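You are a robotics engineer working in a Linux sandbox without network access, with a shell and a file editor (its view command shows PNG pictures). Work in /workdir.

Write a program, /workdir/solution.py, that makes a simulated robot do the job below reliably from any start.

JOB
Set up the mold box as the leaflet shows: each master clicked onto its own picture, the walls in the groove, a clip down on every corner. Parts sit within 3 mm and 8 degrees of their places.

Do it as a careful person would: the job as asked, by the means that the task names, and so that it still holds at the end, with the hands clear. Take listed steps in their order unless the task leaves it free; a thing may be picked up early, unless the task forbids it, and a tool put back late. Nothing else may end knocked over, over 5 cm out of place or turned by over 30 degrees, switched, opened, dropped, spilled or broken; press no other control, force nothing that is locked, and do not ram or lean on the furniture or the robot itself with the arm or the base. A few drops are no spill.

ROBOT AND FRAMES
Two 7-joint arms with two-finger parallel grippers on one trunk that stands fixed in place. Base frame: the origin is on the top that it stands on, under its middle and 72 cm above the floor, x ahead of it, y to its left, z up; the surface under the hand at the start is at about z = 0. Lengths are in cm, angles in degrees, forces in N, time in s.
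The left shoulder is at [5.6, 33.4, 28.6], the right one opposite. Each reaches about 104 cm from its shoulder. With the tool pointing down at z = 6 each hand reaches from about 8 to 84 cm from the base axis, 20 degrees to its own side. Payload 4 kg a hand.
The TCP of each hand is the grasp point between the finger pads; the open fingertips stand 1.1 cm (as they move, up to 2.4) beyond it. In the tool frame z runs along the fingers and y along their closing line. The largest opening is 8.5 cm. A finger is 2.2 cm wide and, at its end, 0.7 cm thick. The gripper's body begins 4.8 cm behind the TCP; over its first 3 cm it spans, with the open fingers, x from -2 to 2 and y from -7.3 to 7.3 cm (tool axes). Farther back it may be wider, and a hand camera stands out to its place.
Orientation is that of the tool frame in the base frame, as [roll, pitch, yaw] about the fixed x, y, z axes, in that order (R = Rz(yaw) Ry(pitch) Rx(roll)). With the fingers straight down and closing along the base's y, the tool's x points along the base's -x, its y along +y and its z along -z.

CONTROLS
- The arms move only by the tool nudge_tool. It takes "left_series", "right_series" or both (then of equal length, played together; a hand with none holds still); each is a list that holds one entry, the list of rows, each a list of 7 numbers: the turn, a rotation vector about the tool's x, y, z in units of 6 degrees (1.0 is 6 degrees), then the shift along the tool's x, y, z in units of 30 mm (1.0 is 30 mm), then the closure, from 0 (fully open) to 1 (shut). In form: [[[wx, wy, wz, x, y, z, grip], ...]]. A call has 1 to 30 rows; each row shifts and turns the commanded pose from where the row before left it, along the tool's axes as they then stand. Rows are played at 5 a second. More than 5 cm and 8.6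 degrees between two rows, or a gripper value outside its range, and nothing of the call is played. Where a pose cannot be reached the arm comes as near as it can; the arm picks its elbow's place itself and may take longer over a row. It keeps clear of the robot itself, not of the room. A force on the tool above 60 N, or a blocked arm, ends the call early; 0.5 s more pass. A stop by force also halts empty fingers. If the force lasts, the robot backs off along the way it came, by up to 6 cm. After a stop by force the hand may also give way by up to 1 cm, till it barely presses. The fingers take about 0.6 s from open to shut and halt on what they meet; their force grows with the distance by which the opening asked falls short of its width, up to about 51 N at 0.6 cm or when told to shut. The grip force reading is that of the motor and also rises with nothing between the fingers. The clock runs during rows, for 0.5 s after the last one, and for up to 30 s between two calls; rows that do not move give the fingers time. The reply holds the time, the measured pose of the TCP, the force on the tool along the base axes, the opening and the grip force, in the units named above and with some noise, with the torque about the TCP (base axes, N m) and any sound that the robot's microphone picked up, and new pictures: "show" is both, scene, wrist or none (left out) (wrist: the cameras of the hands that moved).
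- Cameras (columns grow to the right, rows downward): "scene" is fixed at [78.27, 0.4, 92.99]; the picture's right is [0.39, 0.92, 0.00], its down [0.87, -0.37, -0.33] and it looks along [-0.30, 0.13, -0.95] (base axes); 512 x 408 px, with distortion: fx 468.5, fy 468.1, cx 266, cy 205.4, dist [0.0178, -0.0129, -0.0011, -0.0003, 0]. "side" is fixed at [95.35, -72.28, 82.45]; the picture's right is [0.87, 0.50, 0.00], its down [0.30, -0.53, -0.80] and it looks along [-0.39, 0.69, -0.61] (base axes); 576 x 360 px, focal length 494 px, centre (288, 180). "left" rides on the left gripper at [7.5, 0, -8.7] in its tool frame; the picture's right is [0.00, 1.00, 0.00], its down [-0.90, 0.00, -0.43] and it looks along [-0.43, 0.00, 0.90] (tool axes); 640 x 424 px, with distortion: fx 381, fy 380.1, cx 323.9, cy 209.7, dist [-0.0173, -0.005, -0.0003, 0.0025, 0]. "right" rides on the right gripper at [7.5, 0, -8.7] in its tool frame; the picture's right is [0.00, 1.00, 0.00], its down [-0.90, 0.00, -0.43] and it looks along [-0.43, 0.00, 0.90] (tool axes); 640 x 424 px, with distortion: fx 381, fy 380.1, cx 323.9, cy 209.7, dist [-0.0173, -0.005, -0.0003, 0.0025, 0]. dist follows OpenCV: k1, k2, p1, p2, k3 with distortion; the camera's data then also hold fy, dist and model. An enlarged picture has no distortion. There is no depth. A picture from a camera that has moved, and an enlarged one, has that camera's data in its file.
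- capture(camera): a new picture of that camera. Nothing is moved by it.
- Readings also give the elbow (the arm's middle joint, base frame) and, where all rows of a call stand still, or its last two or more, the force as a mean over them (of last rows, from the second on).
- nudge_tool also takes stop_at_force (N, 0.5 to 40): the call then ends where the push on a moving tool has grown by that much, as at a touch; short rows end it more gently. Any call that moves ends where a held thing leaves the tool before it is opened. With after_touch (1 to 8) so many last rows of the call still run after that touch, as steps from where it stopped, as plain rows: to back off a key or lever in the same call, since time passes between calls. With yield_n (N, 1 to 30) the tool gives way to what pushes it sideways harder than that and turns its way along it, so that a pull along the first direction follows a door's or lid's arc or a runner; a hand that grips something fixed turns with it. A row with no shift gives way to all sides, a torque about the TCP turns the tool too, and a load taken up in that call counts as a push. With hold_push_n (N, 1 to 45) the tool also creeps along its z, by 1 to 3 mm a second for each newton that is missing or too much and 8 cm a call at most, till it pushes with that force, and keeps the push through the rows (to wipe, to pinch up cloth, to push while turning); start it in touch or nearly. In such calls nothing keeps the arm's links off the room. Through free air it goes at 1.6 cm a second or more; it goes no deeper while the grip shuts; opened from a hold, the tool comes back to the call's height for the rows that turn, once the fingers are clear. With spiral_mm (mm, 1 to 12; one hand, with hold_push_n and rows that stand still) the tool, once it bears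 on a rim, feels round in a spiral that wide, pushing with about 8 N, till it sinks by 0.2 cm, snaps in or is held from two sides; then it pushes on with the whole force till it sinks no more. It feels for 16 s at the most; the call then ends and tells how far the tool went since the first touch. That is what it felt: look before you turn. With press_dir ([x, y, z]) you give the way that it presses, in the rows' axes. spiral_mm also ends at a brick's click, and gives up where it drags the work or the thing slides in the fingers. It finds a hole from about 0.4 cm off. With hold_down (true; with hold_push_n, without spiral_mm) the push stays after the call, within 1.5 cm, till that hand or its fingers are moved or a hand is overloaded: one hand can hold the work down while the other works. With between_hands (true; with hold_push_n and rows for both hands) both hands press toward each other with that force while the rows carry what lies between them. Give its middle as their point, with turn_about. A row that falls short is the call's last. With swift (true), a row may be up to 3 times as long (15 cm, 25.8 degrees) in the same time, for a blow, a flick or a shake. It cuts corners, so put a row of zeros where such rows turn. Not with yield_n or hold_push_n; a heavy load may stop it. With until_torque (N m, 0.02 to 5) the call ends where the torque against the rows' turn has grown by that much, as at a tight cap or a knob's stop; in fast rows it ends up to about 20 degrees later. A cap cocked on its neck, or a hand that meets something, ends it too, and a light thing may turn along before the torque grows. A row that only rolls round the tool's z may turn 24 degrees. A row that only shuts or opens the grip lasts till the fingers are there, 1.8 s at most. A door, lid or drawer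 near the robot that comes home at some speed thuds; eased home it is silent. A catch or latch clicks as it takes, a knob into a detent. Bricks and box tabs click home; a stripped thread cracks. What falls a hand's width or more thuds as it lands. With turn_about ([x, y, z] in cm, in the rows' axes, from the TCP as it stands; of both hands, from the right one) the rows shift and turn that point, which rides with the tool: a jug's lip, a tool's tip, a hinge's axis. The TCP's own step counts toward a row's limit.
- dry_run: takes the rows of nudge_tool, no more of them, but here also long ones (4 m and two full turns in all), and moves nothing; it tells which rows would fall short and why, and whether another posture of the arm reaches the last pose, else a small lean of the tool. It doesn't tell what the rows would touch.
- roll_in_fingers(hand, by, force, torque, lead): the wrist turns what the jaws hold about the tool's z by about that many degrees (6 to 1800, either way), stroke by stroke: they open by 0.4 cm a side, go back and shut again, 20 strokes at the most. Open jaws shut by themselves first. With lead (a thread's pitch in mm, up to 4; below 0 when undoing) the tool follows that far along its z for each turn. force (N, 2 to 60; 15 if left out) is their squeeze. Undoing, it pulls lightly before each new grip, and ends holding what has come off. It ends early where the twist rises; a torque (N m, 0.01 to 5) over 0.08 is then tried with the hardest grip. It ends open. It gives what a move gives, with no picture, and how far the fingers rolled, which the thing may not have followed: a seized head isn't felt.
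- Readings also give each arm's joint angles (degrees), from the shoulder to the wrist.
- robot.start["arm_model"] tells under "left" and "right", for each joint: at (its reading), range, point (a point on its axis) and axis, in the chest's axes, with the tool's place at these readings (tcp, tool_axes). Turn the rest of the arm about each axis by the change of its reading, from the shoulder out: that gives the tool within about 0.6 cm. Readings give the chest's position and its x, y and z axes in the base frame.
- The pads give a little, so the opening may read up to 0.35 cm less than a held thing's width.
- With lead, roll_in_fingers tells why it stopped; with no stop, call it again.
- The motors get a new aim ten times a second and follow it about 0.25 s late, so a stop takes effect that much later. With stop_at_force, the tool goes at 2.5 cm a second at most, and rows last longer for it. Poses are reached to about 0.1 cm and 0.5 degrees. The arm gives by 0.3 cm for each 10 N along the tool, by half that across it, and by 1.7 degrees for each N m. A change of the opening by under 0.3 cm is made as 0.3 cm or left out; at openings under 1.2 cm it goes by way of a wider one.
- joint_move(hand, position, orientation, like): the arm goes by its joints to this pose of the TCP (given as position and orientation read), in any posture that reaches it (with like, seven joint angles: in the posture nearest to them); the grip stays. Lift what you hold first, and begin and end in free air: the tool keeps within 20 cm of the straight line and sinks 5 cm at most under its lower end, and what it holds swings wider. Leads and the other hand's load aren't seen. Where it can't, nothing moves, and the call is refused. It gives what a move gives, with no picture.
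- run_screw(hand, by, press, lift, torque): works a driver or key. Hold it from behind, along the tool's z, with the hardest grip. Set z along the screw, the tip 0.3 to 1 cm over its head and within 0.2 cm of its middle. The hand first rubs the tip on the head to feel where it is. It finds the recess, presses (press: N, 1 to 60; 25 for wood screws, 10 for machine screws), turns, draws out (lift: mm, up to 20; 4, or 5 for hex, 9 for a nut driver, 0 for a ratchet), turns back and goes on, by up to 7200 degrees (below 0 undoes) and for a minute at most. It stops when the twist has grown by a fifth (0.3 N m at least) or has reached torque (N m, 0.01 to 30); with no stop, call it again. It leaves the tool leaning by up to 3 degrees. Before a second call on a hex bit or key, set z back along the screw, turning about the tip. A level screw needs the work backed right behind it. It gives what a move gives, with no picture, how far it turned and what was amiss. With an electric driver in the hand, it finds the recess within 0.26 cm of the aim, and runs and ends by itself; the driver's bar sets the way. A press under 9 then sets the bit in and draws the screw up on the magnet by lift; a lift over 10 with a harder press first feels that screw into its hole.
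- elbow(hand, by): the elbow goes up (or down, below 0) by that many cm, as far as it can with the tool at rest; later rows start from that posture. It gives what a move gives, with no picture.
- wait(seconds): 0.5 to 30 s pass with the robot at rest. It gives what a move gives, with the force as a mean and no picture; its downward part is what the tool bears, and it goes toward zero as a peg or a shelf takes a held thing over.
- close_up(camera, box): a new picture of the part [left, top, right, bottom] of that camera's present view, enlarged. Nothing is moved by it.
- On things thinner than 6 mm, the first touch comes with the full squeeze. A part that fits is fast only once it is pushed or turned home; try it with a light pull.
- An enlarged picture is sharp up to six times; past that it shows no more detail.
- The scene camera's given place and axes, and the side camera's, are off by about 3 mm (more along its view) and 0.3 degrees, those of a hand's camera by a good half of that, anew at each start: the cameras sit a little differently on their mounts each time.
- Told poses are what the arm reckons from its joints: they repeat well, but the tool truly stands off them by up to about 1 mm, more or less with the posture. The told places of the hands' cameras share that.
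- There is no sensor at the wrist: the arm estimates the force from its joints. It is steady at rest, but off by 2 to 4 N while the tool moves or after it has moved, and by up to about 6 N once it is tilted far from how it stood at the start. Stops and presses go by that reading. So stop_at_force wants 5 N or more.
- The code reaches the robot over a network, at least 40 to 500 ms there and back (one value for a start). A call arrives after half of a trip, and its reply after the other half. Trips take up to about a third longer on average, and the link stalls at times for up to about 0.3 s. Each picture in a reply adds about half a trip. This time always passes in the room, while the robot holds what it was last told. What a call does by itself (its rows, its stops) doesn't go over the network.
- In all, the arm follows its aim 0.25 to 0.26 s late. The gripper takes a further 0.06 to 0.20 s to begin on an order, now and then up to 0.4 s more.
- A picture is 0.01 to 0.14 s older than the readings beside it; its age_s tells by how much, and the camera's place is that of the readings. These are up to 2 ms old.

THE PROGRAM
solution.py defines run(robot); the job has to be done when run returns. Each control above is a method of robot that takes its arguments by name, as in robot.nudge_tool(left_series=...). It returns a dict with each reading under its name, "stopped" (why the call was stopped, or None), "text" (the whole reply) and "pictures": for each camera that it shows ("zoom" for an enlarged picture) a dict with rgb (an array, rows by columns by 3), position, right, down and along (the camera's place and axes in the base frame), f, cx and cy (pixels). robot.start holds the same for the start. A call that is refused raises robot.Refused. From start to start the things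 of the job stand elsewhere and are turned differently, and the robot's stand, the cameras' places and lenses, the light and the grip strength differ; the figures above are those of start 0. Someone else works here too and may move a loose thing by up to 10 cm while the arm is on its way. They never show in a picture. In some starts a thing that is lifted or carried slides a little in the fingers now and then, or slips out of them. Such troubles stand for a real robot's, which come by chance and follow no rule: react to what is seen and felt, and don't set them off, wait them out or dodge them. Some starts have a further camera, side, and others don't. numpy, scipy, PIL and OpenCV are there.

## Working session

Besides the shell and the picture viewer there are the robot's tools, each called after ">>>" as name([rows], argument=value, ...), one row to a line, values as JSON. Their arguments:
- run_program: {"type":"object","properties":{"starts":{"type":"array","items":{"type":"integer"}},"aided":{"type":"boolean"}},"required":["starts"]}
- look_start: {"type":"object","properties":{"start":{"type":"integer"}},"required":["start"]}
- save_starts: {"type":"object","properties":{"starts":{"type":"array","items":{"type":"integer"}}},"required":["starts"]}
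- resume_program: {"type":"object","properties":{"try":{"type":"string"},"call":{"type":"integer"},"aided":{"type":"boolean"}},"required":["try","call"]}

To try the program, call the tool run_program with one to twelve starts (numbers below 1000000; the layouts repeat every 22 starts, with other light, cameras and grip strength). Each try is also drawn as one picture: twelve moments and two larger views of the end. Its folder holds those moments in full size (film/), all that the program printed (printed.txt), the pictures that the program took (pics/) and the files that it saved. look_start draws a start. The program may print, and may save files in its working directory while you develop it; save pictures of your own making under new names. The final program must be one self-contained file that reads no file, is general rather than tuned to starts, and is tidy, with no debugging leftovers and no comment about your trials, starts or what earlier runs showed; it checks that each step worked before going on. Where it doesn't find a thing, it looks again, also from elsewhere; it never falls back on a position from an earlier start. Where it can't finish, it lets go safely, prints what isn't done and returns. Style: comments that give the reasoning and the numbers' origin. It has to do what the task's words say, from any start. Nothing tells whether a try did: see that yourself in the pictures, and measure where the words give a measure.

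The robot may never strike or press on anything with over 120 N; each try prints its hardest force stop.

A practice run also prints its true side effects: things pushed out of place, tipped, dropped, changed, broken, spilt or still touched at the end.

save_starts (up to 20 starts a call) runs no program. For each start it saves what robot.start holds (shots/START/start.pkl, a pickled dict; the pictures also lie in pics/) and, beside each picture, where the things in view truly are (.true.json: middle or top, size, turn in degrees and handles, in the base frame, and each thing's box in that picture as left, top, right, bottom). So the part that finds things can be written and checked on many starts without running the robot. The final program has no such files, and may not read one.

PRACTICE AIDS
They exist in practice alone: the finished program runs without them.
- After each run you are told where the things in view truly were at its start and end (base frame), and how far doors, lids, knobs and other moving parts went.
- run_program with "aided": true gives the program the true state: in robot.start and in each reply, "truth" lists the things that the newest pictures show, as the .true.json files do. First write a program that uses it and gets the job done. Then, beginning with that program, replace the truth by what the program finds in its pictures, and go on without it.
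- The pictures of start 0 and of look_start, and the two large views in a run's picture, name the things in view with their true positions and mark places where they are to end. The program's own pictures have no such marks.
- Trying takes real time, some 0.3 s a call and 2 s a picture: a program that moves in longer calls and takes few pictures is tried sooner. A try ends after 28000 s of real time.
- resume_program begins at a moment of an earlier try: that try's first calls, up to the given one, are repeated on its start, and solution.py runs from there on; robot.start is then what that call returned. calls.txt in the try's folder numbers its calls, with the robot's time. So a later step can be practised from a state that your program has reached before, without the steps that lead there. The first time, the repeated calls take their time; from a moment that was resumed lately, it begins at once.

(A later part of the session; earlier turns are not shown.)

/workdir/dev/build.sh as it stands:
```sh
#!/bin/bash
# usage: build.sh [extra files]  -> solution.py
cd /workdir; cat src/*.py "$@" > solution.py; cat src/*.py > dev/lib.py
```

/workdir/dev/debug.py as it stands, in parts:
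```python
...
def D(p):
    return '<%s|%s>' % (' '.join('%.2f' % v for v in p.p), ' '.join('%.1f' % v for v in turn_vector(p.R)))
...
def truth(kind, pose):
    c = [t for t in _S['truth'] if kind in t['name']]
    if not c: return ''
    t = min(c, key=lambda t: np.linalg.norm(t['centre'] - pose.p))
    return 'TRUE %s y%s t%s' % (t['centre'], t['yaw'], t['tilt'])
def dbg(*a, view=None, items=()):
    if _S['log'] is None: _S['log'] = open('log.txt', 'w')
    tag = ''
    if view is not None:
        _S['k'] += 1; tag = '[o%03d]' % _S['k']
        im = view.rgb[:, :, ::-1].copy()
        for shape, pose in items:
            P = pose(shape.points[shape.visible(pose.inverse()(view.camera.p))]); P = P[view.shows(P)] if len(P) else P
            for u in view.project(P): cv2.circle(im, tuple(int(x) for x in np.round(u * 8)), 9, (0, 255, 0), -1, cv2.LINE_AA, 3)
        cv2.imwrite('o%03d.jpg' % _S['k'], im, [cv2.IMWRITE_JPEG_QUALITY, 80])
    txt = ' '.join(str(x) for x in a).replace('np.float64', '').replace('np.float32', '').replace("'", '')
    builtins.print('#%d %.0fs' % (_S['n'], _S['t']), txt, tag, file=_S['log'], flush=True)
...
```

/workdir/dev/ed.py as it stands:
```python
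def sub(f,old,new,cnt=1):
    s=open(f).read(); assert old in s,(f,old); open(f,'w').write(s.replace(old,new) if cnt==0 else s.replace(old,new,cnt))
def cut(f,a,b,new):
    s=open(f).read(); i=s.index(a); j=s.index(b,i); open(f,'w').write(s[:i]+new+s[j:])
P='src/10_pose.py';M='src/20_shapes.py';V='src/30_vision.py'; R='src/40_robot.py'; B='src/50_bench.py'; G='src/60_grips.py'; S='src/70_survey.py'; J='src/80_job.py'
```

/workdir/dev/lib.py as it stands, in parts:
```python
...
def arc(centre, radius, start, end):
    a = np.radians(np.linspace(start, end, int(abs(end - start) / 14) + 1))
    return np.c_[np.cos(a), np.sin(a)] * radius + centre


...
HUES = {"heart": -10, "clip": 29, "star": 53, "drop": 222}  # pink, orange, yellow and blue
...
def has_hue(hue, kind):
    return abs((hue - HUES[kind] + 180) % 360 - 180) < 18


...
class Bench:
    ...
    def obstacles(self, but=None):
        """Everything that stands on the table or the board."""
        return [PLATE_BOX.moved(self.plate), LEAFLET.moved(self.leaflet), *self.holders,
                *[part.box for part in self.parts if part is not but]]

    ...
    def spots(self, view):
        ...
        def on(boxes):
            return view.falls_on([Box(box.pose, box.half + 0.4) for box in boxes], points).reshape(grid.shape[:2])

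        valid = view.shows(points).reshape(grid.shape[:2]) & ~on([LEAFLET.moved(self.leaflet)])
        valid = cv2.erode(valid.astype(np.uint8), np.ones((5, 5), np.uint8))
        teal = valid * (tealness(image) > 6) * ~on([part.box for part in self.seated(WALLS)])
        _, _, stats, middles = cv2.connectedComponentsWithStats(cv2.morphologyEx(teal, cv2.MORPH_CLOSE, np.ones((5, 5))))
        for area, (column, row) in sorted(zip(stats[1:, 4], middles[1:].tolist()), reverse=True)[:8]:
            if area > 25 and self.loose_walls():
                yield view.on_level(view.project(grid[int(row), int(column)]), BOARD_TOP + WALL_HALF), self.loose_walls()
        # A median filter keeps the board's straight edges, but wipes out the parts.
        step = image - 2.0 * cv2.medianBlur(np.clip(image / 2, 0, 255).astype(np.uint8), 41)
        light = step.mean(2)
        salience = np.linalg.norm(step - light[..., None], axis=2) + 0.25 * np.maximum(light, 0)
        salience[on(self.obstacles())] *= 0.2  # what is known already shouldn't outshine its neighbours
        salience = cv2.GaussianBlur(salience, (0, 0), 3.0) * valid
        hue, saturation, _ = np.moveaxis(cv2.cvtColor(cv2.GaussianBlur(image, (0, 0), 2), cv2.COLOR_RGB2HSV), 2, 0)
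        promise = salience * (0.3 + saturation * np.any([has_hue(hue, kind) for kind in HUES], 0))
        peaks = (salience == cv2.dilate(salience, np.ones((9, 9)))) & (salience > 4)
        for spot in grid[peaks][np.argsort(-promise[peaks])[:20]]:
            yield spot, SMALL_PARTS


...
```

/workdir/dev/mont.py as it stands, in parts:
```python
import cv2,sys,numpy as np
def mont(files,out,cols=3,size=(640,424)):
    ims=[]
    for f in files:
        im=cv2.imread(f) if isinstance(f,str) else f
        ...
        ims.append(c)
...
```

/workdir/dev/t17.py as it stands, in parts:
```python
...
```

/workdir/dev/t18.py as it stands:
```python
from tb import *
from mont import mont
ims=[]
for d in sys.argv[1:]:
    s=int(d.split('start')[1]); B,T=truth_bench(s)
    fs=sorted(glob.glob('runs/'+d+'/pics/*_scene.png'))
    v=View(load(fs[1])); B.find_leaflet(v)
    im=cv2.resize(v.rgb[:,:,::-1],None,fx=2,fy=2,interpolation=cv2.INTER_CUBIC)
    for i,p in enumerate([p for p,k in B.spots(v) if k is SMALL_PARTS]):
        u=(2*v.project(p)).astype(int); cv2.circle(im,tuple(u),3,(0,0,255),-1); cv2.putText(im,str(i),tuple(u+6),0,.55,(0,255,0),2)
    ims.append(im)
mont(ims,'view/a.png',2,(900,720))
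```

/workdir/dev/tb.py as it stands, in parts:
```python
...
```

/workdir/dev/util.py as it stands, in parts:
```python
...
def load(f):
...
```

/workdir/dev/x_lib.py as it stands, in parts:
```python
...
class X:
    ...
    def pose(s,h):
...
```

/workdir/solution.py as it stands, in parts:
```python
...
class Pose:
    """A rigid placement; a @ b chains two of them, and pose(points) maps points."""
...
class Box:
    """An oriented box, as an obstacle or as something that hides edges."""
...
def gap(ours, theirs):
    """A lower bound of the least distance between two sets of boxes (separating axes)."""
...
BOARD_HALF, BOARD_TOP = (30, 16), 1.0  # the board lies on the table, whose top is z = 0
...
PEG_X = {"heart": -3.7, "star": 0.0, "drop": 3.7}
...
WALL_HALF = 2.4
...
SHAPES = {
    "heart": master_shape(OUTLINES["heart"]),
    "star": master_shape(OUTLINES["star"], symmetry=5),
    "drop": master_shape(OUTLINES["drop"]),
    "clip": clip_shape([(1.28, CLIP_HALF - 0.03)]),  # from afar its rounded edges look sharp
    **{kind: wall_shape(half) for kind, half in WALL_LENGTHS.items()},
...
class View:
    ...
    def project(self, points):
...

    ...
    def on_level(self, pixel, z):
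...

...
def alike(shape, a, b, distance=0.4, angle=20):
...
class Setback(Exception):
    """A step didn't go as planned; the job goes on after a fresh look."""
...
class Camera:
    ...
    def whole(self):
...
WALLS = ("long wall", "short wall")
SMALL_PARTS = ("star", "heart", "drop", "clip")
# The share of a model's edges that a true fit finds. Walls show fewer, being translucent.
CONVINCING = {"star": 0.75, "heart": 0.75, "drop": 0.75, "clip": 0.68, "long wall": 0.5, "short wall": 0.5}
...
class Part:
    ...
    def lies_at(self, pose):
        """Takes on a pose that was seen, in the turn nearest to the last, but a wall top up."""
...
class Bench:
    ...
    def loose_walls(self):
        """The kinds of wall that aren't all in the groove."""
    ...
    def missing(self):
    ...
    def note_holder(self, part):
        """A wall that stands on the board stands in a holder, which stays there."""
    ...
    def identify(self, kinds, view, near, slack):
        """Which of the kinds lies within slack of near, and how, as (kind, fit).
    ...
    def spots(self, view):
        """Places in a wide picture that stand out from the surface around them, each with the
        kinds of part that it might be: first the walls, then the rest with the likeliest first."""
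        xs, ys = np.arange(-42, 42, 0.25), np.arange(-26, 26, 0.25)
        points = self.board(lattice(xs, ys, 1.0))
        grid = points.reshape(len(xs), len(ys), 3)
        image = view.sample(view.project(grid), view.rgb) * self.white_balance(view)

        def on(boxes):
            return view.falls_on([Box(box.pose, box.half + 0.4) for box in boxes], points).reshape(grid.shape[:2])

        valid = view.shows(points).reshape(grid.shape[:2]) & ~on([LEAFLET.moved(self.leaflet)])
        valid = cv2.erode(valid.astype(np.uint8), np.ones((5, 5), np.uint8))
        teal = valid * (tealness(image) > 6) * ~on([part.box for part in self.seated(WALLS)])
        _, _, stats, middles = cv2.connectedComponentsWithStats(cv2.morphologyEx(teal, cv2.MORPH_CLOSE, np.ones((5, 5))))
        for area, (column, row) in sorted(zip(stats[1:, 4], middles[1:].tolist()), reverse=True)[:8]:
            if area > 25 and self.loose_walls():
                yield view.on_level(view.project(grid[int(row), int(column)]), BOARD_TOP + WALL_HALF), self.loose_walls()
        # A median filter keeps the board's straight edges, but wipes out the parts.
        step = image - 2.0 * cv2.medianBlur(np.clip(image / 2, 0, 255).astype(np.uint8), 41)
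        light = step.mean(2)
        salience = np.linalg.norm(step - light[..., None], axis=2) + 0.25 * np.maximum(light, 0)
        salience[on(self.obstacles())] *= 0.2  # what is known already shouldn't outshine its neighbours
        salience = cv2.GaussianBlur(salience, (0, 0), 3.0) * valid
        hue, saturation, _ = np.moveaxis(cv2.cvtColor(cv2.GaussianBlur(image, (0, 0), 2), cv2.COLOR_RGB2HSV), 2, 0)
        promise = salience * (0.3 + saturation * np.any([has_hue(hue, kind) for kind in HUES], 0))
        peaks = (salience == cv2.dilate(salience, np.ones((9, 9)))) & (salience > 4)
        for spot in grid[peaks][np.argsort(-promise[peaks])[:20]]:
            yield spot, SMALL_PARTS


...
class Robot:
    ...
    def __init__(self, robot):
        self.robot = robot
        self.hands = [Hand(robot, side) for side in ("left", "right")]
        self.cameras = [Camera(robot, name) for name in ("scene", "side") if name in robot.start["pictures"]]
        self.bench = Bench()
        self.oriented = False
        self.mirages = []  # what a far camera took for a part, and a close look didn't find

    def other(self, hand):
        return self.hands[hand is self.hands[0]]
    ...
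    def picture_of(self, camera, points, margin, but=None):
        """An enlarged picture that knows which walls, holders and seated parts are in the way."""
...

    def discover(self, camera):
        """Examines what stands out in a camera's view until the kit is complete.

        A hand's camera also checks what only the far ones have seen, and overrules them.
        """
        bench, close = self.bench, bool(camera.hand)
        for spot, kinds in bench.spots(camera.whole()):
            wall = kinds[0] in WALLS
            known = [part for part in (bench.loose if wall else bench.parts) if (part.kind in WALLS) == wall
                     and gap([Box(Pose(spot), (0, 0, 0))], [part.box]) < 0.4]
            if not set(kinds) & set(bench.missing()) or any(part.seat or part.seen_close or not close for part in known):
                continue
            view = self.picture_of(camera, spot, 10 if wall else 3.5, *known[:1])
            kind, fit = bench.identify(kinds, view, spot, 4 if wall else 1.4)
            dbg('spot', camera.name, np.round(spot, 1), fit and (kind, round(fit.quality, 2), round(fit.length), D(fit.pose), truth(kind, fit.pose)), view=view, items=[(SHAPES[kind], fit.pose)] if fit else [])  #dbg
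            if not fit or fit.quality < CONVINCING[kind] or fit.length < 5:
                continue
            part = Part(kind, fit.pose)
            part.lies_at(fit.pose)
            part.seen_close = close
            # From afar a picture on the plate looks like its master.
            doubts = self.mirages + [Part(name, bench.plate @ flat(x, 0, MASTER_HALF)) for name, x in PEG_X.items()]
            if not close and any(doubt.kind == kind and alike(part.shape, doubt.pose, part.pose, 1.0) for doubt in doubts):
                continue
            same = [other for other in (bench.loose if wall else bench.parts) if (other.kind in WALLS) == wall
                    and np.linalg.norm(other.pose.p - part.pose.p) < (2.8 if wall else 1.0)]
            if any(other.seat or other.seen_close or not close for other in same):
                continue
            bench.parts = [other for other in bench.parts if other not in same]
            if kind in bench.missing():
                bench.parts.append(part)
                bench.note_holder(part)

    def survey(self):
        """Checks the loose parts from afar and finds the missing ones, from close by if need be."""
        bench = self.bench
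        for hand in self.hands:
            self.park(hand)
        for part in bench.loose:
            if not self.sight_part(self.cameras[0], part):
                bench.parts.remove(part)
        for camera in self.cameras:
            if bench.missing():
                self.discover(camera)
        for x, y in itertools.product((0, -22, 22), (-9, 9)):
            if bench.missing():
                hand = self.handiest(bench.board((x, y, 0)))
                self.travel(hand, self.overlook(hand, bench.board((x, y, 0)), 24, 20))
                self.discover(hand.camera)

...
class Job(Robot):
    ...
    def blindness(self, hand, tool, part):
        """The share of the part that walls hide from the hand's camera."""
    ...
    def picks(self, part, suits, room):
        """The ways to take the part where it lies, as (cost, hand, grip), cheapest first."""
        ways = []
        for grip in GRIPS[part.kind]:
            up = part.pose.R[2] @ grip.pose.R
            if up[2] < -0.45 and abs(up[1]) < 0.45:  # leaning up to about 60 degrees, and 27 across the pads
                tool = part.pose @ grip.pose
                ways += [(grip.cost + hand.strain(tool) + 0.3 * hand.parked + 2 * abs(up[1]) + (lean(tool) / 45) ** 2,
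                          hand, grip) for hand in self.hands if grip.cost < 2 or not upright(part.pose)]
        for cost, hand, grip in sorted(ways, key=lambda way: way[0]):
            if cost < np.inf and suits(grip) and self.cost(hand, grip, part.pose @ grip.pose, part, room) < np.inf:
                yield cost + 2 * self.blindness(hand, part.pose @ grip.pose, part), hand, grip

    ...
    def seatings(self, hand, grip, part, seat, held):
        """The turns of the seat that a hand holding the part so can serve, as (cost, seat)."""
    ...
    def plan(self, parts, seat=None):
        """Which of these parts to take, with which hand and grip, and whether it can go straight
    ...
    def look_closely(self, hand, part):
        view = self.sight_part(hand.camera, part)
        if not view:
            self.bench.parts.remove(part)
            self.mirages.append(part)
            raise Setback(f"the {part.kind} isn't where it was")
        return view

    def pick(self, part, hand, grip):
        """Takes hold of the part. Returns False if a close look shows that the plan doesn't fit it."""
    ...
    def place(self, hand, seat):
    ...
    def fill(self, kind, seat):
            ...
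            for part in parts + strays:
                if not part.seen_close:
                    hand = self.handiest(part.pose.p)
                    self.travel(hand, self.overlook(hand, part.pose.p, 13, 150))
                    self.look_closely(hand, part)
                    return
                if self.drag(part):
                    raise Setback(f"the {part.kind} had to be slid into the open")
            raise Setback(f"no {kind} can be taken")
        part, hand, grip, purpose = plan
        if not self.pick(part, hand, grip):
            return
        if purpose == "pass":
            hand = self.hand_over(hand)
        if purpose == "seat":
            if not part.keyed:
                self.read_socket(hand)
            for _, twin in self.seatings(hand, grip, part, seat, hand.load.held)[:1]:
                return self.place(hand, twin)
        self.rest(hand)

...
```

View /workdir/view/a.png

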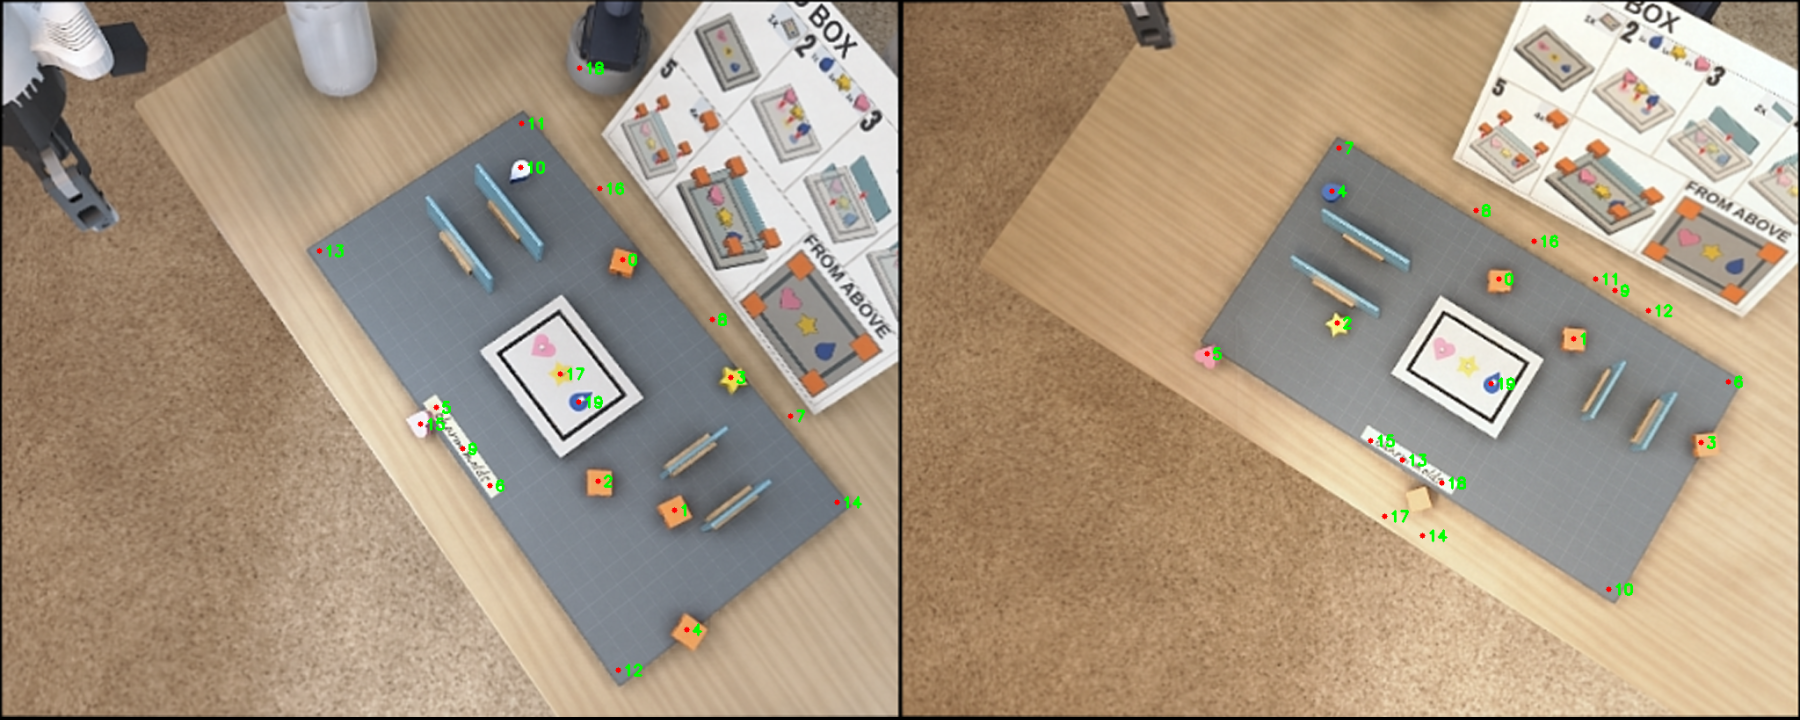

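```bash
cd /workdir && cat > /tmp/e.py <<'E'
from ed import *
cut(B,'''        # A median filter keeps''','''        peaks = (salience''','''        # A part differs from its surroundings in every direction, which edges and strips don't.
        # The wider ring is for two clips that touch.
        image = cv2.GaussianBlur(image, (0, 0), 1.5)
        salience = np.max([np.min([np.linalg.norm(image - np.roll(image, shift, (0, 1)), axis=2)
                                   for shift in arc((0, 0), radius / 0.25, 0, 346).round().astype(int)], 0) / radius
                           for radius in (2.3, 4.2)], 0)
        salience[on(self.obstacles())] *= 0.2  # what is known already comes last
        salience = cv2.GaussianBlur(salience, (0, 0), 2.5) * valid
        hue, saturation, _ = np.moveaxis(cv2.cvtColor(image, cv2.COLOR_RGB2HSV), 2, 0)
        promise = salience * (0.3 + saturation * np.any([has_hue(hue, kind) for kind in HUES], 0))
''')
sub(B,'& (salience > 4)','& (salience > 1.5)')
E
PYTHONPATH=dev:$PYTHONPATH python /tmp/e.py; dev/build.sh dev/debug.py
dev/both t17 | sort -k2 -n | sed 's/np.float64//g' | grep -v '\[\]'; python dev/t18.py 021_start6 013_start59
```

```text
runs/012_start44 0 20 [(6, 'drop', (1.2)), (6, 'drop', (1.1))]
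runs/012_start46 2 20 [(10, 'clip', (0.6))]
runs/015_start3 3 20 [(8, 'clip', (0.5))]
runs/016_start3 3 20 [(8, 'clip', (0.5))]
runs/017_start3 3 20 [(8, 'clip', (0.5))]
runs/018_start3 3 20 [(8, 'clip', (0.5))]
runs/021_start3 3 20 [(8, 'clip', (0.5))]
runs/012_start48 4 20 [(4, 'clip', (1.2))]
runs/012_start50 6 20 [(8, 'heart', (0.4))]
runs/020_start6 6 20 [(0, 'clip', (1.2)), (99, 'drop', (1.5))]
runs/021_start6 6 20 [(0, 'clip', (1.2)), (99, 'drop', (1.5))]
runs/012_start51 7 20 [(3, 'heart', (1.1))]
runs/013_start59 15 20 [(99, 'clip', (1.7))]
runs/011_start40 18 20 [(0, 'clip', (1.2)), (3, 'clip', (1.3)), (1, 'clip', (1.4)), (6, 'heart', (1.1)), (4, 'drop', (1.3))]
runs/012_start42 20 20 [(5, 'clip', (1.1)), (99, 'star', (1.5))]
runs/013_start65 21 20 [(99, 'clip', (1.5))]
```

View /workdir/view/a.png

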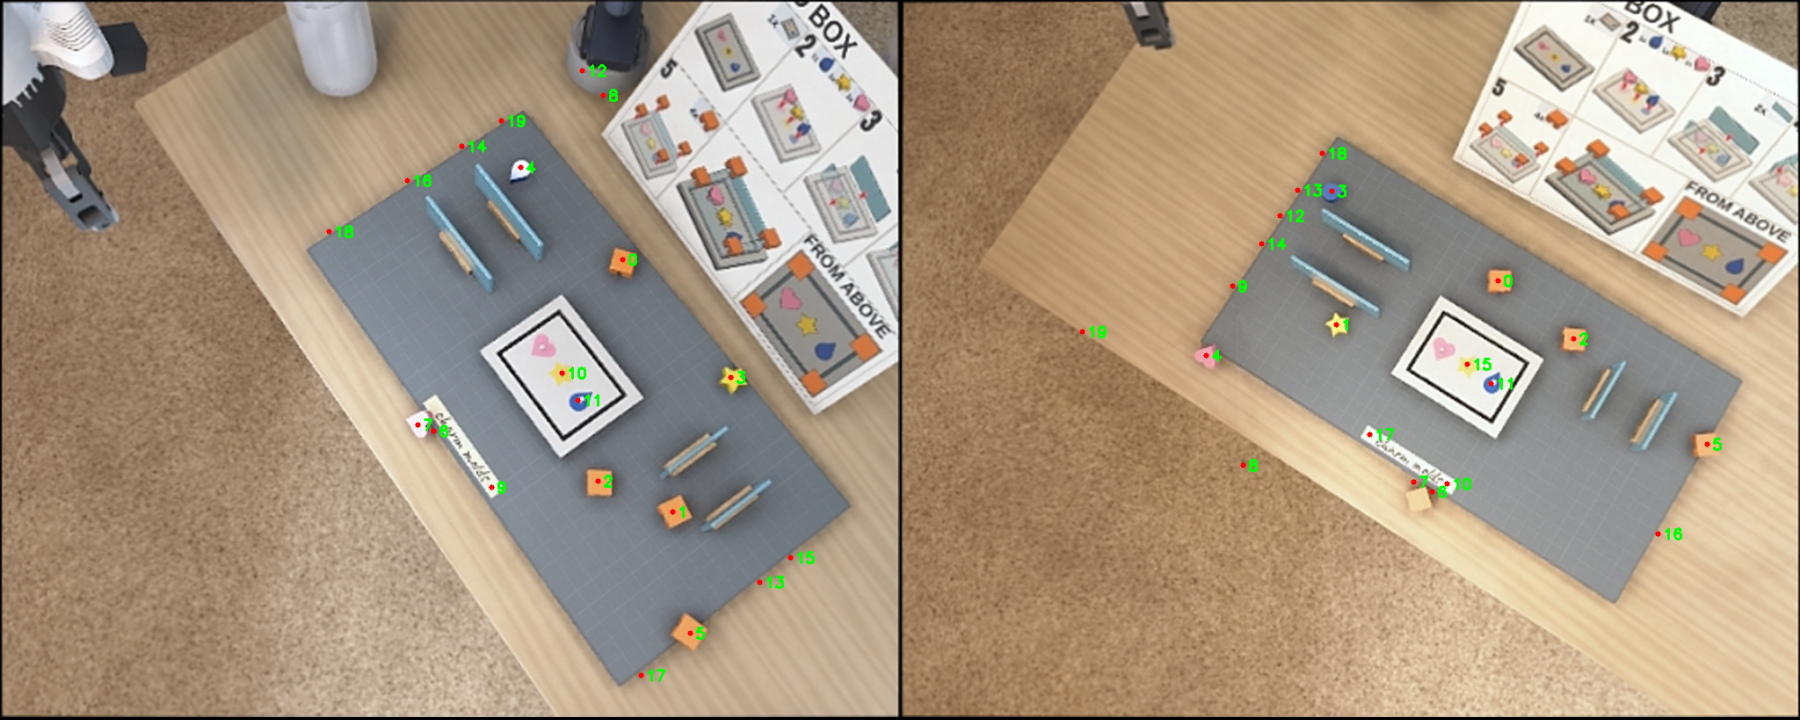

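```bash
cd /workdir && cat > /tmp/e.py <<'E'
from ed import *
cut(S,'''    def discover(self, camera):''','''    def survey(self):''','''    def discover(self, camera):
        """Examines what stands out in a camera's view until the kit is complete.

        A hand's camera also checks what only the far ones have seen, and overrules them.
        """
        bench, close = self.bench, bool(camera.hand)

        def settled(parts):
            return any(part.seat or part.seen_close or not close for part in parts)

        for spot, wall in bench.spots(camera.whole()):
            peers = [part for part in (bench.loose if wall else bench.parts) if (part.kind in WALLS) == wall]
            known = [part for part in peers if gap([Box(Pose(spot), (0, 0, 0))], [part.box]) < 0.4]
            kinds = [kind for kind in bench.missing() if (kind in WALLS) == wall]
            if not kinds or settled(known):
                continue
            view = self.picture_of(camera, spot, 10 if wall else 4, *known[:1])
            kinds = bench.loose_walls() if wall else sorted({*kinds, *[part.kind for part in known]})
            kind, fit = bench.identify(kinds, view, spot, 4 if wall else 2)
            dbg('spot', camera.name, np.round(spot, 1), fit and (kind, round(fit.quality, 2), round(fit.length), D(fit.pose), truth(kind, fit.pose)), view=view, items=[(SHAPES[kind], fit.pose)] if fit else [])  #dbg
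            if not fit or fit.quality < CONVINCING[kind] or fit.length < 5:
                continue
            # A picture on the plate looks much like its master.
            if kind in PEG_X and fit.quality < 0.85 and np.linalg.norm(fit.pose.p - bench.plate((PEG_X[kind], 0, 0.5))) < 2:
                continue
            if not close and any(old.kind == kind and alike(old.shape, old.pose, fit.pose, 1.0) for old in self.mirages):
                continue
            same = [part for part in peers if np.linalg.norm(part.pose.p - fit.pose.p) < (2.8 if wall else 1.0)]
            if not settled(same):
                bench.parts = [part for part in bench.parts if part not in same]
                if kind in bench.missing():
                    part = Part(kind, fit.pose)
                    part.lies_at(fit.pose)
                    part.seen_close = close
                    bench.parts.append(part)
                    bench.note_holder(part)

    def forget(self, part):
        self.bench.parts.remove(part)
        self.mirages.append(part)

''')
sub(B,'''each with the
        kinds of part that it might be: first the walls, then the rest with the likeliest first."""''','''as (place,
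        whether it is like a wall): first the walls, then the rest with the likeliest first."""''')
sub(B,'''            if area > 25 and self.loose_walls():
                yield view.on_level(view.project(grid[int(row), int(column)]), BOARD_TOP + WALL_HALF), self.loose_walls()''','''            if area > 25:
                yield view.on_level(view.project(grid[int(row), int(column)]), BOARD_TOP + WALL_HALF), True''')
sub(B,'yield spot, SMALL_PARTS','yield spot, False')
sub(B,'np.argsort(-promise[peaks])[:20]','np.argsort(-promise[peaks])[:16]')
sub(B,'''SMALL_PARTS = ("star", "heart", "drop", "clip")\n''','')
sub(J,'''            self.bench.parts.remove(part)
            self.mirages.append(part)
''','''            self.forget(part)
''')
sub(J,'''            raise Setback(f"no {kind} can be taken")
        part, hand, grip, purpose = plan
        if not self.pick(part, hand, grip):
            return
''','''            for part in parts:
                self.forget(part)
            raise Setback(f"no {kind} can be taken")
        try:
            self.carry_out(*plan, seat)
        except Setback:
            self.mishaps[plan[1:3]] += 1
            raise

    def carry_out(self, part, hand, grip, purpose, seat):
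        if not self.pick(part, hand, grip):
            return
''')
sub(J,'''            for _, twin in self.seatings(hand, grip, part, seat, hand.load.held)[:1]:
                return self.place(hand, twin)
''','''            for _, twin in self.seatings(hand, grip, part, seat, hand.load.held)[:1]:
                return self.place(hand, twin)
''')
sub(J,'''                yield cost + 2 * self.blindness(hand, part.pose @ grip.pose, part), hand, grip''','''                # One mishap may be chance; after more, another way is tried.
                cost += 2 * self.blindness(hand, part.pose @ grip.pose, part) + 1.5 * max(self.mishaps[hand, grip] - 1, 0)
                yield cost, hand, grip''')
sub(S,'''and a close look didn't find
''','''and a close look didn't find
        self.mishaps = collections.Counter()  # for each hand and grip
''')
E
PYTHONPATH=dev:$PYTHONPATH python /tmp/e.py; dev/build.sh dev/debug.py; grep -n SMALL_PARTS src/*; echo 'SMALL_PARTS=("star","heart","drop","clip")' >> dev/util.py; sed -i 's/if k is SMALL_PARTS/if not k/' dev/t17.py dev/t18.py; python -c "import ast;ast.parse(open('solution.py').read())"
```

```text
(no output)
```

>>> run_program(starts=[6,4,14,18,19,10,12,16], aided=true)

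```text
start 6: the program ran to its end; ended at 724 s after 564 calls; force stops 0; side effects: none; picture: runs/022_start6/film.png
truly, at the start (base frame, cm): long wall middle [29.3, -13.8, 3.4], turned 45.0 degrees; long wall middle [24.4, -8.8, 3.4], turned 45.0 degrees; short wall middle [49.1, 15.2, 3.4], turned 135.0 degrees; short wall middle [54.1, 20.2, 3.4], turned 135.0 degrees; corner clip middle [55.6, 14.1, 1.8], turned -56.0 degrees; corner clip middle [53.8, 5.7, 1.8], turned -172.0 degrees; corner clip middle [27.9, 5.2, 1.8], turned -7.0 degrees; corner clip middle [67.7, 16.9, 1.8], turned -117.0 degrees; heart master middle [50.2, -14.8, 1.0], turned -1.0 degrees; star master middle [39.9, 19.1, 1.6], turned -85.0 degrees; drop master middle [18.2, -8.4, 1.6], turned -123.0 degrees; mold box leaflet middle [20.0, 21.9, 13.3], turned 42.0 degrees; mold base plate middle [42.4, 0.0, 2.0], turned 45.0 degrees; mold kit board middle [41.7, 0.7, 1.2], turned 45.0 degrees
truly, at the end (base frame, cm): long wall middle [39.3, 2.9, 4.0], turned 45.0 degrees; long wall middle [45.3, -3.1, 4.0], turned 45.0 degrees; short wall middle [46.6, 4.1, 4.0], turned 135.0 degrees; short wall middle [38.0, -4.3, 4.0], turned 135.0 degrees; corner clip middle [43.5, 7.2, 6.2], turned -135.0 degrees; corner clip middle [35.0, -1.3, 6.2], turned 44.0 degrees; corner clip middle [41.1, -7.4, 6.2], turned 44.0 degrees; corner clip middle [49.5, 1.1, 6.2], turned 135.0 degrees; heart master middle [39.7, -2.8, 3.0], turned 44.0 degrees; star master middle [42.2, 0.0, 3.0], turned 45.0 degrees; drop master middle [44.9, 2.5, 3.0], turned 45.0 degrees; mold box leaflet middle [20.0, 21.9, 13.3], turned 42.0 degrees
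Setback: the short wall slipped out of the fingers

start 4: the program ran to its end; ended at 728 s after 463 calls; force stops 0; side effects: none; picture: runs/022_start4/film.png
truly, at the start (base frame, cm): long wall middle [50.5, -9.0, 3.4], turned 90.0 degrees; long wall middle [43.5, -9.0, 3.4], turned 90.0 degrees; short wall middle [44.0, 25.5, 3.4], turned 180.0 degrees; short wall middle [44.0, 32.5, 3.4], turned 180.0 degrees; corner clip middle [55.1, 22.4, 1.8], turned -85.0 degrees; corner clip middle [36.6, 20.0, 1.8], turned 16.0 degrees; corner clip middle [66.8, 6.9, 1.3], turned -36.0 degrees; corner clip middle [64.2, 17.2, 1.8], turned 151.0 degrees; heart master middle [34.3, -10.6, 1.6], turned -59.0 degrees; star master middle [41.2, 5.3, 1.6], turned 104.0 degrees; drop master middle [39.9, -9.0, 1.6], turned 88.0 degrees; mold base plate middle [50.0, 10.0, 2.0], turned 90.0 degrees; mold kit board middle [49.0, 10.0, 1.2], turned 90.0 degrees; mold box leaflet middle [16.4, 2.7, 13.3], turned 89.0 degrees
truly, at the end (base frame, cm): long wall middle [45.9, 9.9, 4.0], turned 90.0 degrees; long wall middle [54.4, 10.0, 4.0], turned 91.0 degrees; short wall middle [50.1, 4.0, 4.0], turned -179.0 degrees; short wall middle [50.0, 15.9, 4.0], turned -179.0 degrees; corner clip middle [45.8, 15.9, 6.2], turned -89.0 degrees; corner clip middle [54.4, 4.0, 6.2], turned 1.0 degrees; corner clip middle [54.3, 16.0, 6.2], turned -180.0 degrees; corner clip middle [45.9, 3.9, 6.2], turned -179.0 degrees; heart master middle [50.2, 6.3, 3.0], turned 90.0 degrees; star master middle [49.9, 10.0, 3.0], turned 90.0 degrees; drop master middle [50.0, 13.7, 3.0], turned 91.0 degrees
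Setback: the heart has moved

start 14: the program ran to its end; ended at 697 s after 423 calls; force stops 0; side effects: none; picture: runs/022_start14/film.png
truly, at the start (base frame, cm): long wall middle [29.3, -13.8, 3.4], turned 45.0 degrees; long wall middle [24.4, -8.8, 3.4], turned 45.0 degrees; short wall middle [49.1, 15.2, 3.4], turned 135.0 degrees; short wall middle [54.1, 20.2, 3.4], turned 135.0 degrees; corner clip middle [48.0, 25.7, 1.8], turned 49.0 degrees; corner clip middle [68.9, 15.8, 1.8], turned -90.0 degrees; corner clip middle [40.5, -14.6, 1.8], turned 26.0 degrees; corner clip middle [54.9, -11.4, 1.3], turned -157.0 degrees; heart master middle [37.6, -20.8, 1.6], turned 151.0 degrees; star master middle [68.1, 5.0, 1.6], turned 53.0 degrees; drop master middle [45.1, 12.2, 1.6], turned -116.0 degrees; mold box leaflet middle [26.9, 29.0, 13.3], turned 50.0 degrees; mold base plate middle [42.4, 0.0, 2.0], turned 45.0 degrees; mold kit board middle [41.7, 0.7, 1.2], turned 45.0 degrees
truly, at the end (base frame, cm): long wall middle [45.9, -3.5, 4.0], turned 45.0 degrees; long wall middle [39.9, 2.5, 4.0], turned 45.0 degrees; short wall middle [38.6, -4.7, 4.0], turned 135.0 degrees; short wall middle [47.2, 3.7, 4.0], turned 135.0 degrees; corner clip middle [44.2, 6.7, 6.2], turned -45.0 degrees; corner clip middle [41.6, -7.7, 6.2], turned -45.0 degrees; corner clip middle [35.6, -1.7, 6.2], turned -44.0 degrees; corner clip middle [50.1, 0.7, 6.2], turned -45.0 degrees; heart master middle [40.3, -3.1, 3.0], turned 44.0 degrees; star master middle [42.8, -0.4, 3.0], turned 45.0 degrees; drop master middle [45.5, 2.2, 3.0], turned 44.0 degrees; mold box leaflet middle [26.9, 29.0, 13.3], turned 50.0 degrees
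Setback: the long wall slipped out of the fingers

start 18: the program ran to its end; ended at 766 s after 458 calls; force stops 0; side effects: none; picture: runs/022_start18/film.png
truly, at the start (base frame, cm): long wall middle [29.3, -13.8, 3.4], turned 45.0 degrees; long wall middle [24.4, -8.8, 3.4], turned 45.0 degrees; short wall middle [49.1, 15.2, 3.4], turned 135.0 degrees; short wall middle [54.1, 20.2, 3.4], turned 135.0 degrees; corner clip middle [60.3, -5.7, 0.8], turned -34.0 degrees; corner clip middle [54.6, 5.1, 1.8], turned -56.0 degrees; corner clip middle [59.4, 27.3, 1.3], turned -111.0 degrees; corner clip middle [49.1, 26.1, 1.8], turned 121.0 degrees; heart master middle [51.8, -9.5, 1.6], turned -68.0 degrees; star master middle [45.8, -17.5, 1.6], turned 2.0 degrees; drop master middle [34.5, 5.1, 1.6], turned 135.0 degrees; mold box leaflet middle [25.4, 25.9, 13.3], turned 43.0 degrees; mold base plate middle [42.4, 0.0, 2.0], turned 45.0 degrees; mold kit board middle [41.7, 0.7, 1.2], turned 45.0 degrees
truly, at the end (base frame, cm): long wall middle [39.1, 3.0, 4.0], turned 46.0 degrees; long wall middle [45.2, -2.9, 4.0], turned 46.0 degrees; short wall middle [46.4, 4.4, 4.0], turned 136.0 degrees; short wall middle [38.0, -4.3, 4.0], turned 136.0 degrees; corner clip middle [49.5, 1.4, 6.2], turned 46.0 degrees; corner clip middle [34.8, -1.3, 6.2], turned 46.0 degrees; corner clip middle [41.0, -7.3, 6.2], turned -134.0 degrees; corner clip middle [43.3, 7.4, 6.2], turned -134.0 degrees; heart master middle [39.7, -2.6, 3.0], turned 46.0 degrees; star master middle [42.1, 0.2, 3.0], turned 46.0 degrees; drop master middle [44.7, 2.8, 3.0], turned 46.0 degrees; mold box leaflet middle [25.4, 25.9, 13.3], turned 43.0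 degrees
Setback: the heart has moved

start 19: the program ran to its end; ended at 698 s after 452 calls; force stops 0; side effects: none; picture: runs/022_start19/film.png
truly, at the start (base frame, cm): long wall middle [50.5, -19.0, 3.4], turned 90.0 degrees; long wall middle [43.5, -19.0, 3.4], turned 90.0 degrees; short wall middle [44.0, 15.5, 3.4], turned -180.0 degrees; short wall middle [44.0, 22.5, 3.4], turned -180.0 degrees; corner clip middle [34.4, -6.5, 1.8], turned -3.0 degrees; corner clip middle [66.8, 11.7, 1.3], turned 100.0 degrees; corner clip middle [60.3, 31.1, 1.3], turned 32.0 degrees; corner clip middle [54.6, 17.4, 1.8], turned -75.0 degrees; heart master middle [63.9, -13.8, 1.6], turned -131.0 degrees; star master middle [63.9, -25.2, 1.6], turned 123.0 degrees; drop master middle [39.0, -19.1, 1.6], turned 49.0 degrees; mold box leaflet middle [20.9, -7.2, 13.3], turned 88.0 degrees; mold base plate middle [50.0, 0.0, 2.0], turned 90.0 degrees; mold kit board middle [49.0, 0.0, 1.2], turned 90.0 degrees
truly, at the end (base frame, cm): long wall middle [53.9, 0.1, 4.0], turned 92.0 degrees; long wall middle [45.4, -0.2, 4.0], turned 92.0 degrees; short wall middle [49.8, -6.0, 4.0], turned -178.0 degrees; short wall middle [49.4, 5.9, 4.0], turned -178.0 degrees; corner clip middle [45.5, -6.2, 6.2], turned 2.0 degrees; corner clip middle [53.7, 6.1, 6.2], turned 2.0 degrees; corner clip middle [54.0, -5.9, 6.2], turned -178.0 degrees; corner clip middle [45.2, 5.8, 6.2], turned -88.0 degrees; heart master middle [49.8, -3.7, 3.0], turned 92.0 degrees; star master middle [49.5, 0.0, 3.0], turned 92.0 degrees; drop master middle [49.5, 3.7, 3.0], turned 91.0 degrees

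start 10: the program ran to its end; ended at 886 s after 456 calls; force stops 0; side effects: none; picture: runs/022_start10/film.png
truly, at the start (base frame, cm): long wall middle [50.5, -29.0, 3.4], turned 90.0 degrees; long wall middle [43.5, -29.0, 3.4], turned 90.0 degrees; short wall middle [44.0, 5.5, 3.4], turned -180.0 degrees; short wall middle [44.0, 12.5, 3.4], turned -180.0 degrees; corner clip middle [62.4, 19.1, 1.8], turned -141.0 degrees; corner clip middle [39.5, -5.3, 1.8], turned -163.0 degrees; corner clip middle [66.7, 6.2, 1.3], turned 82.0 degrees; corner clip middle [59.8, 11.3, 1.8], turned -49.0 degrees; heart master middle [66.1, -23.7, 1.1], turned 112.0 degrees; star master middle [63.8, -5.0, 1.6], turned -162.0 degrees; drop master middle [37.5, -24.3, 1.6], turned 32.0 degrees; mold base plate middle [50.0, -10.0, 2.0], turned 90.0 degrees; mold kit board middle [49.0, -10.0, 1.2], turned 90.0 degrees; mold box leaflet middle [17.8, 0.7, 13.3], turned 94.0 degrees
truly, at the end (base frame, cm): long wall middle [53.7, -9.2, 4.0], turned 92.0 degrees; long wall middle [45.1, -9.4, 4.0], turned 92.0 degrees; short wall middle [49.5, -15.3, 4.0], turned -178.0 degrees; short wall middle [49.2, -3.3, 4.0], turned -179.0 degrees; corner clip middle [45.3, -15.4, 6.2], turned -178.0 degrees; corner clip middle [45.0, -3.4, 6.2], turned -179.0 degrees; corner clip middle [53.5, -3.3, 6.2], turned 91.0 degrees; corner clip middle [53.8, -15.2, 6.2], turned -89.0 degrees; heart master middle [49.6, -13.0, 3.0], turned 92.0 degrees; star master middle [49.3, -9.3, 3.0], turned 92.0 degrees; drop master middle [49.3, -5.6, 3.0], turned 91.0 degrees

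start 12: the program ran to its end; ended at 649 s after 409 calls; force stops 0; side effects: none; picture: runs/022_start12/film.png
truly, at the start (base frame, cm): long wall middle [50.5, -19.0, 3.4], turned 90.0 degrees; long wall middle [43.5, -19.0, 3.4], turned 90.0 degrees; short wall middle [44.0, 15.5, 3.4], turned -180.0 degrees; short wall middle [44.0, 22.5, 3.4], turned -180.0 degrees; corner clip middle [53.9, 14.9, 1.8], turned -52.0 degrees; corner clip middle [55.7, 27.3, 1.8], turned -38.0 degrees; corner clip middle [38.5, 9.2, 1.8], turned 26.0 degrees; corner clip middle [44.2, 30.7, 1.5], turned 145.0 degrees; heart master middle [43.6, -28.6, 1.6], turned 103.0 degrees; star master middle [67.0, -9.6, 0.6], turned -46.0 degrees; drop master middle [64.8, -24.8, 1.6], turned -141.0 degrees; mold base plate middle [50.0, 0.0, 2.0], turned 90.0 degrees; mold kit board middle [49.0, 0.0, 1.2], turned 90.0 degrees; mold box leaflet middle [18.7, 3.8, 13.3], turned 86.0 degrees
truly, at the end (base frame, cm): long wall middle [54.3, -0.2, 4.0], turned 91.0 degrees; long wall middle [45.8, -0.5, 4.0], turned 91.0 degrees; short wall middle [50.2, -6.4, 4.0], turned -179.0 degrees; short wall middle [49.9, 5.6, 4.0], turned -179.0 degrees; corner clip middle [45.6, 5.6, 6.2], turned 91.0 degrees; corner clip middle [45.9, -6.5, 6.2], turned 1.0 degrees; corner clip middle [54.4, -6.3, 6.2], turned 1.0 degrees; corner clip middle [54.2, 5.8, 6.2], turned 1.0 degrees; heart master middle [50.2, -4.0, 3.0], turned 91.0 degrees; star master middle [49.9, -0.3, 3.0], turned 91.0 degrees; drop master middle [49.9, 3.4, 3.0], turned 91.0 degrees

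start 16: the program ran to its end; ended at 663 s after 409 calls; force stops 0; side effects: none; picture: runs/022_start16/film.png
truly, at the start (base frame, cm): long wall middle [50.5, -9.0, 3.4], turned 90.0 degrees; long wall middle [43.5, -9.0, 3.4], turned 90.0 degrees; short wall middle [44.0, 25.5, 3.4], turned 180.0 degrees; short wall middle [44.0, 32.5, 3.4], turned 180.0 degrees; corner clip middle [45.1, 21.8, 1.8], turned 38.0 degrees; corner clip middle [61.7, 33.3, 1.8], turned 96.0 degrees; corner clip middle [67.0, 22.2, 0.8], turned -151.0 degrees; corner clip middle [48.7, 28.9, 1.8], turned -37.0 degrees; heart master middle [36.0, -10.3, 1.6], turned -146.0 degrees; star master middle [57.4, 22.2, 1.6], turned 89.0 degrees; drop master middle [63.3, -3.4, 1.6], turned -34.0 degrees; mold box leaflet middle [20.9, 1.3, 13.3], turned 91.0 degrees; mold base plate middle [50.0, 10.0, 2.0], turned 90.0 degrees; mold kit board middle [49.0, 10.0, 1.2], turned 90.0 degrees
truly, at the end (base frame, cm): long wall middle [45.9, 9.9, 4.0], turned 90.0 degrees; long wall middle [54.4, 10.0, 4.0], turned 90.0 degrees; short wall middle [50.1, 4.0, 4.0], turned -180.0 degrees; short wall middle [50.1, 15.9, 4.0], turned -180.0 degrees; corner clip middle [54.4, 4.0, 6.2], turned 0.0 degrees; corner clip middle [45.9, 15.9, 6.2], turned 91.0 degrees; corner clip middle [54.4, 16.0, 6.2], turned 90.0 degrees; corner clip middle [45.9, 3.9, 6.2], turned 90.0 degrees; heart master middle [50.3, 6.3, 3.0], turned 90.0 degrees; star master middle [50.0, 9.9, 3.0], turned 90.0 degrees; drop master middle [50.1, 13.7, 3.0], turned 90.0 degrees
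```

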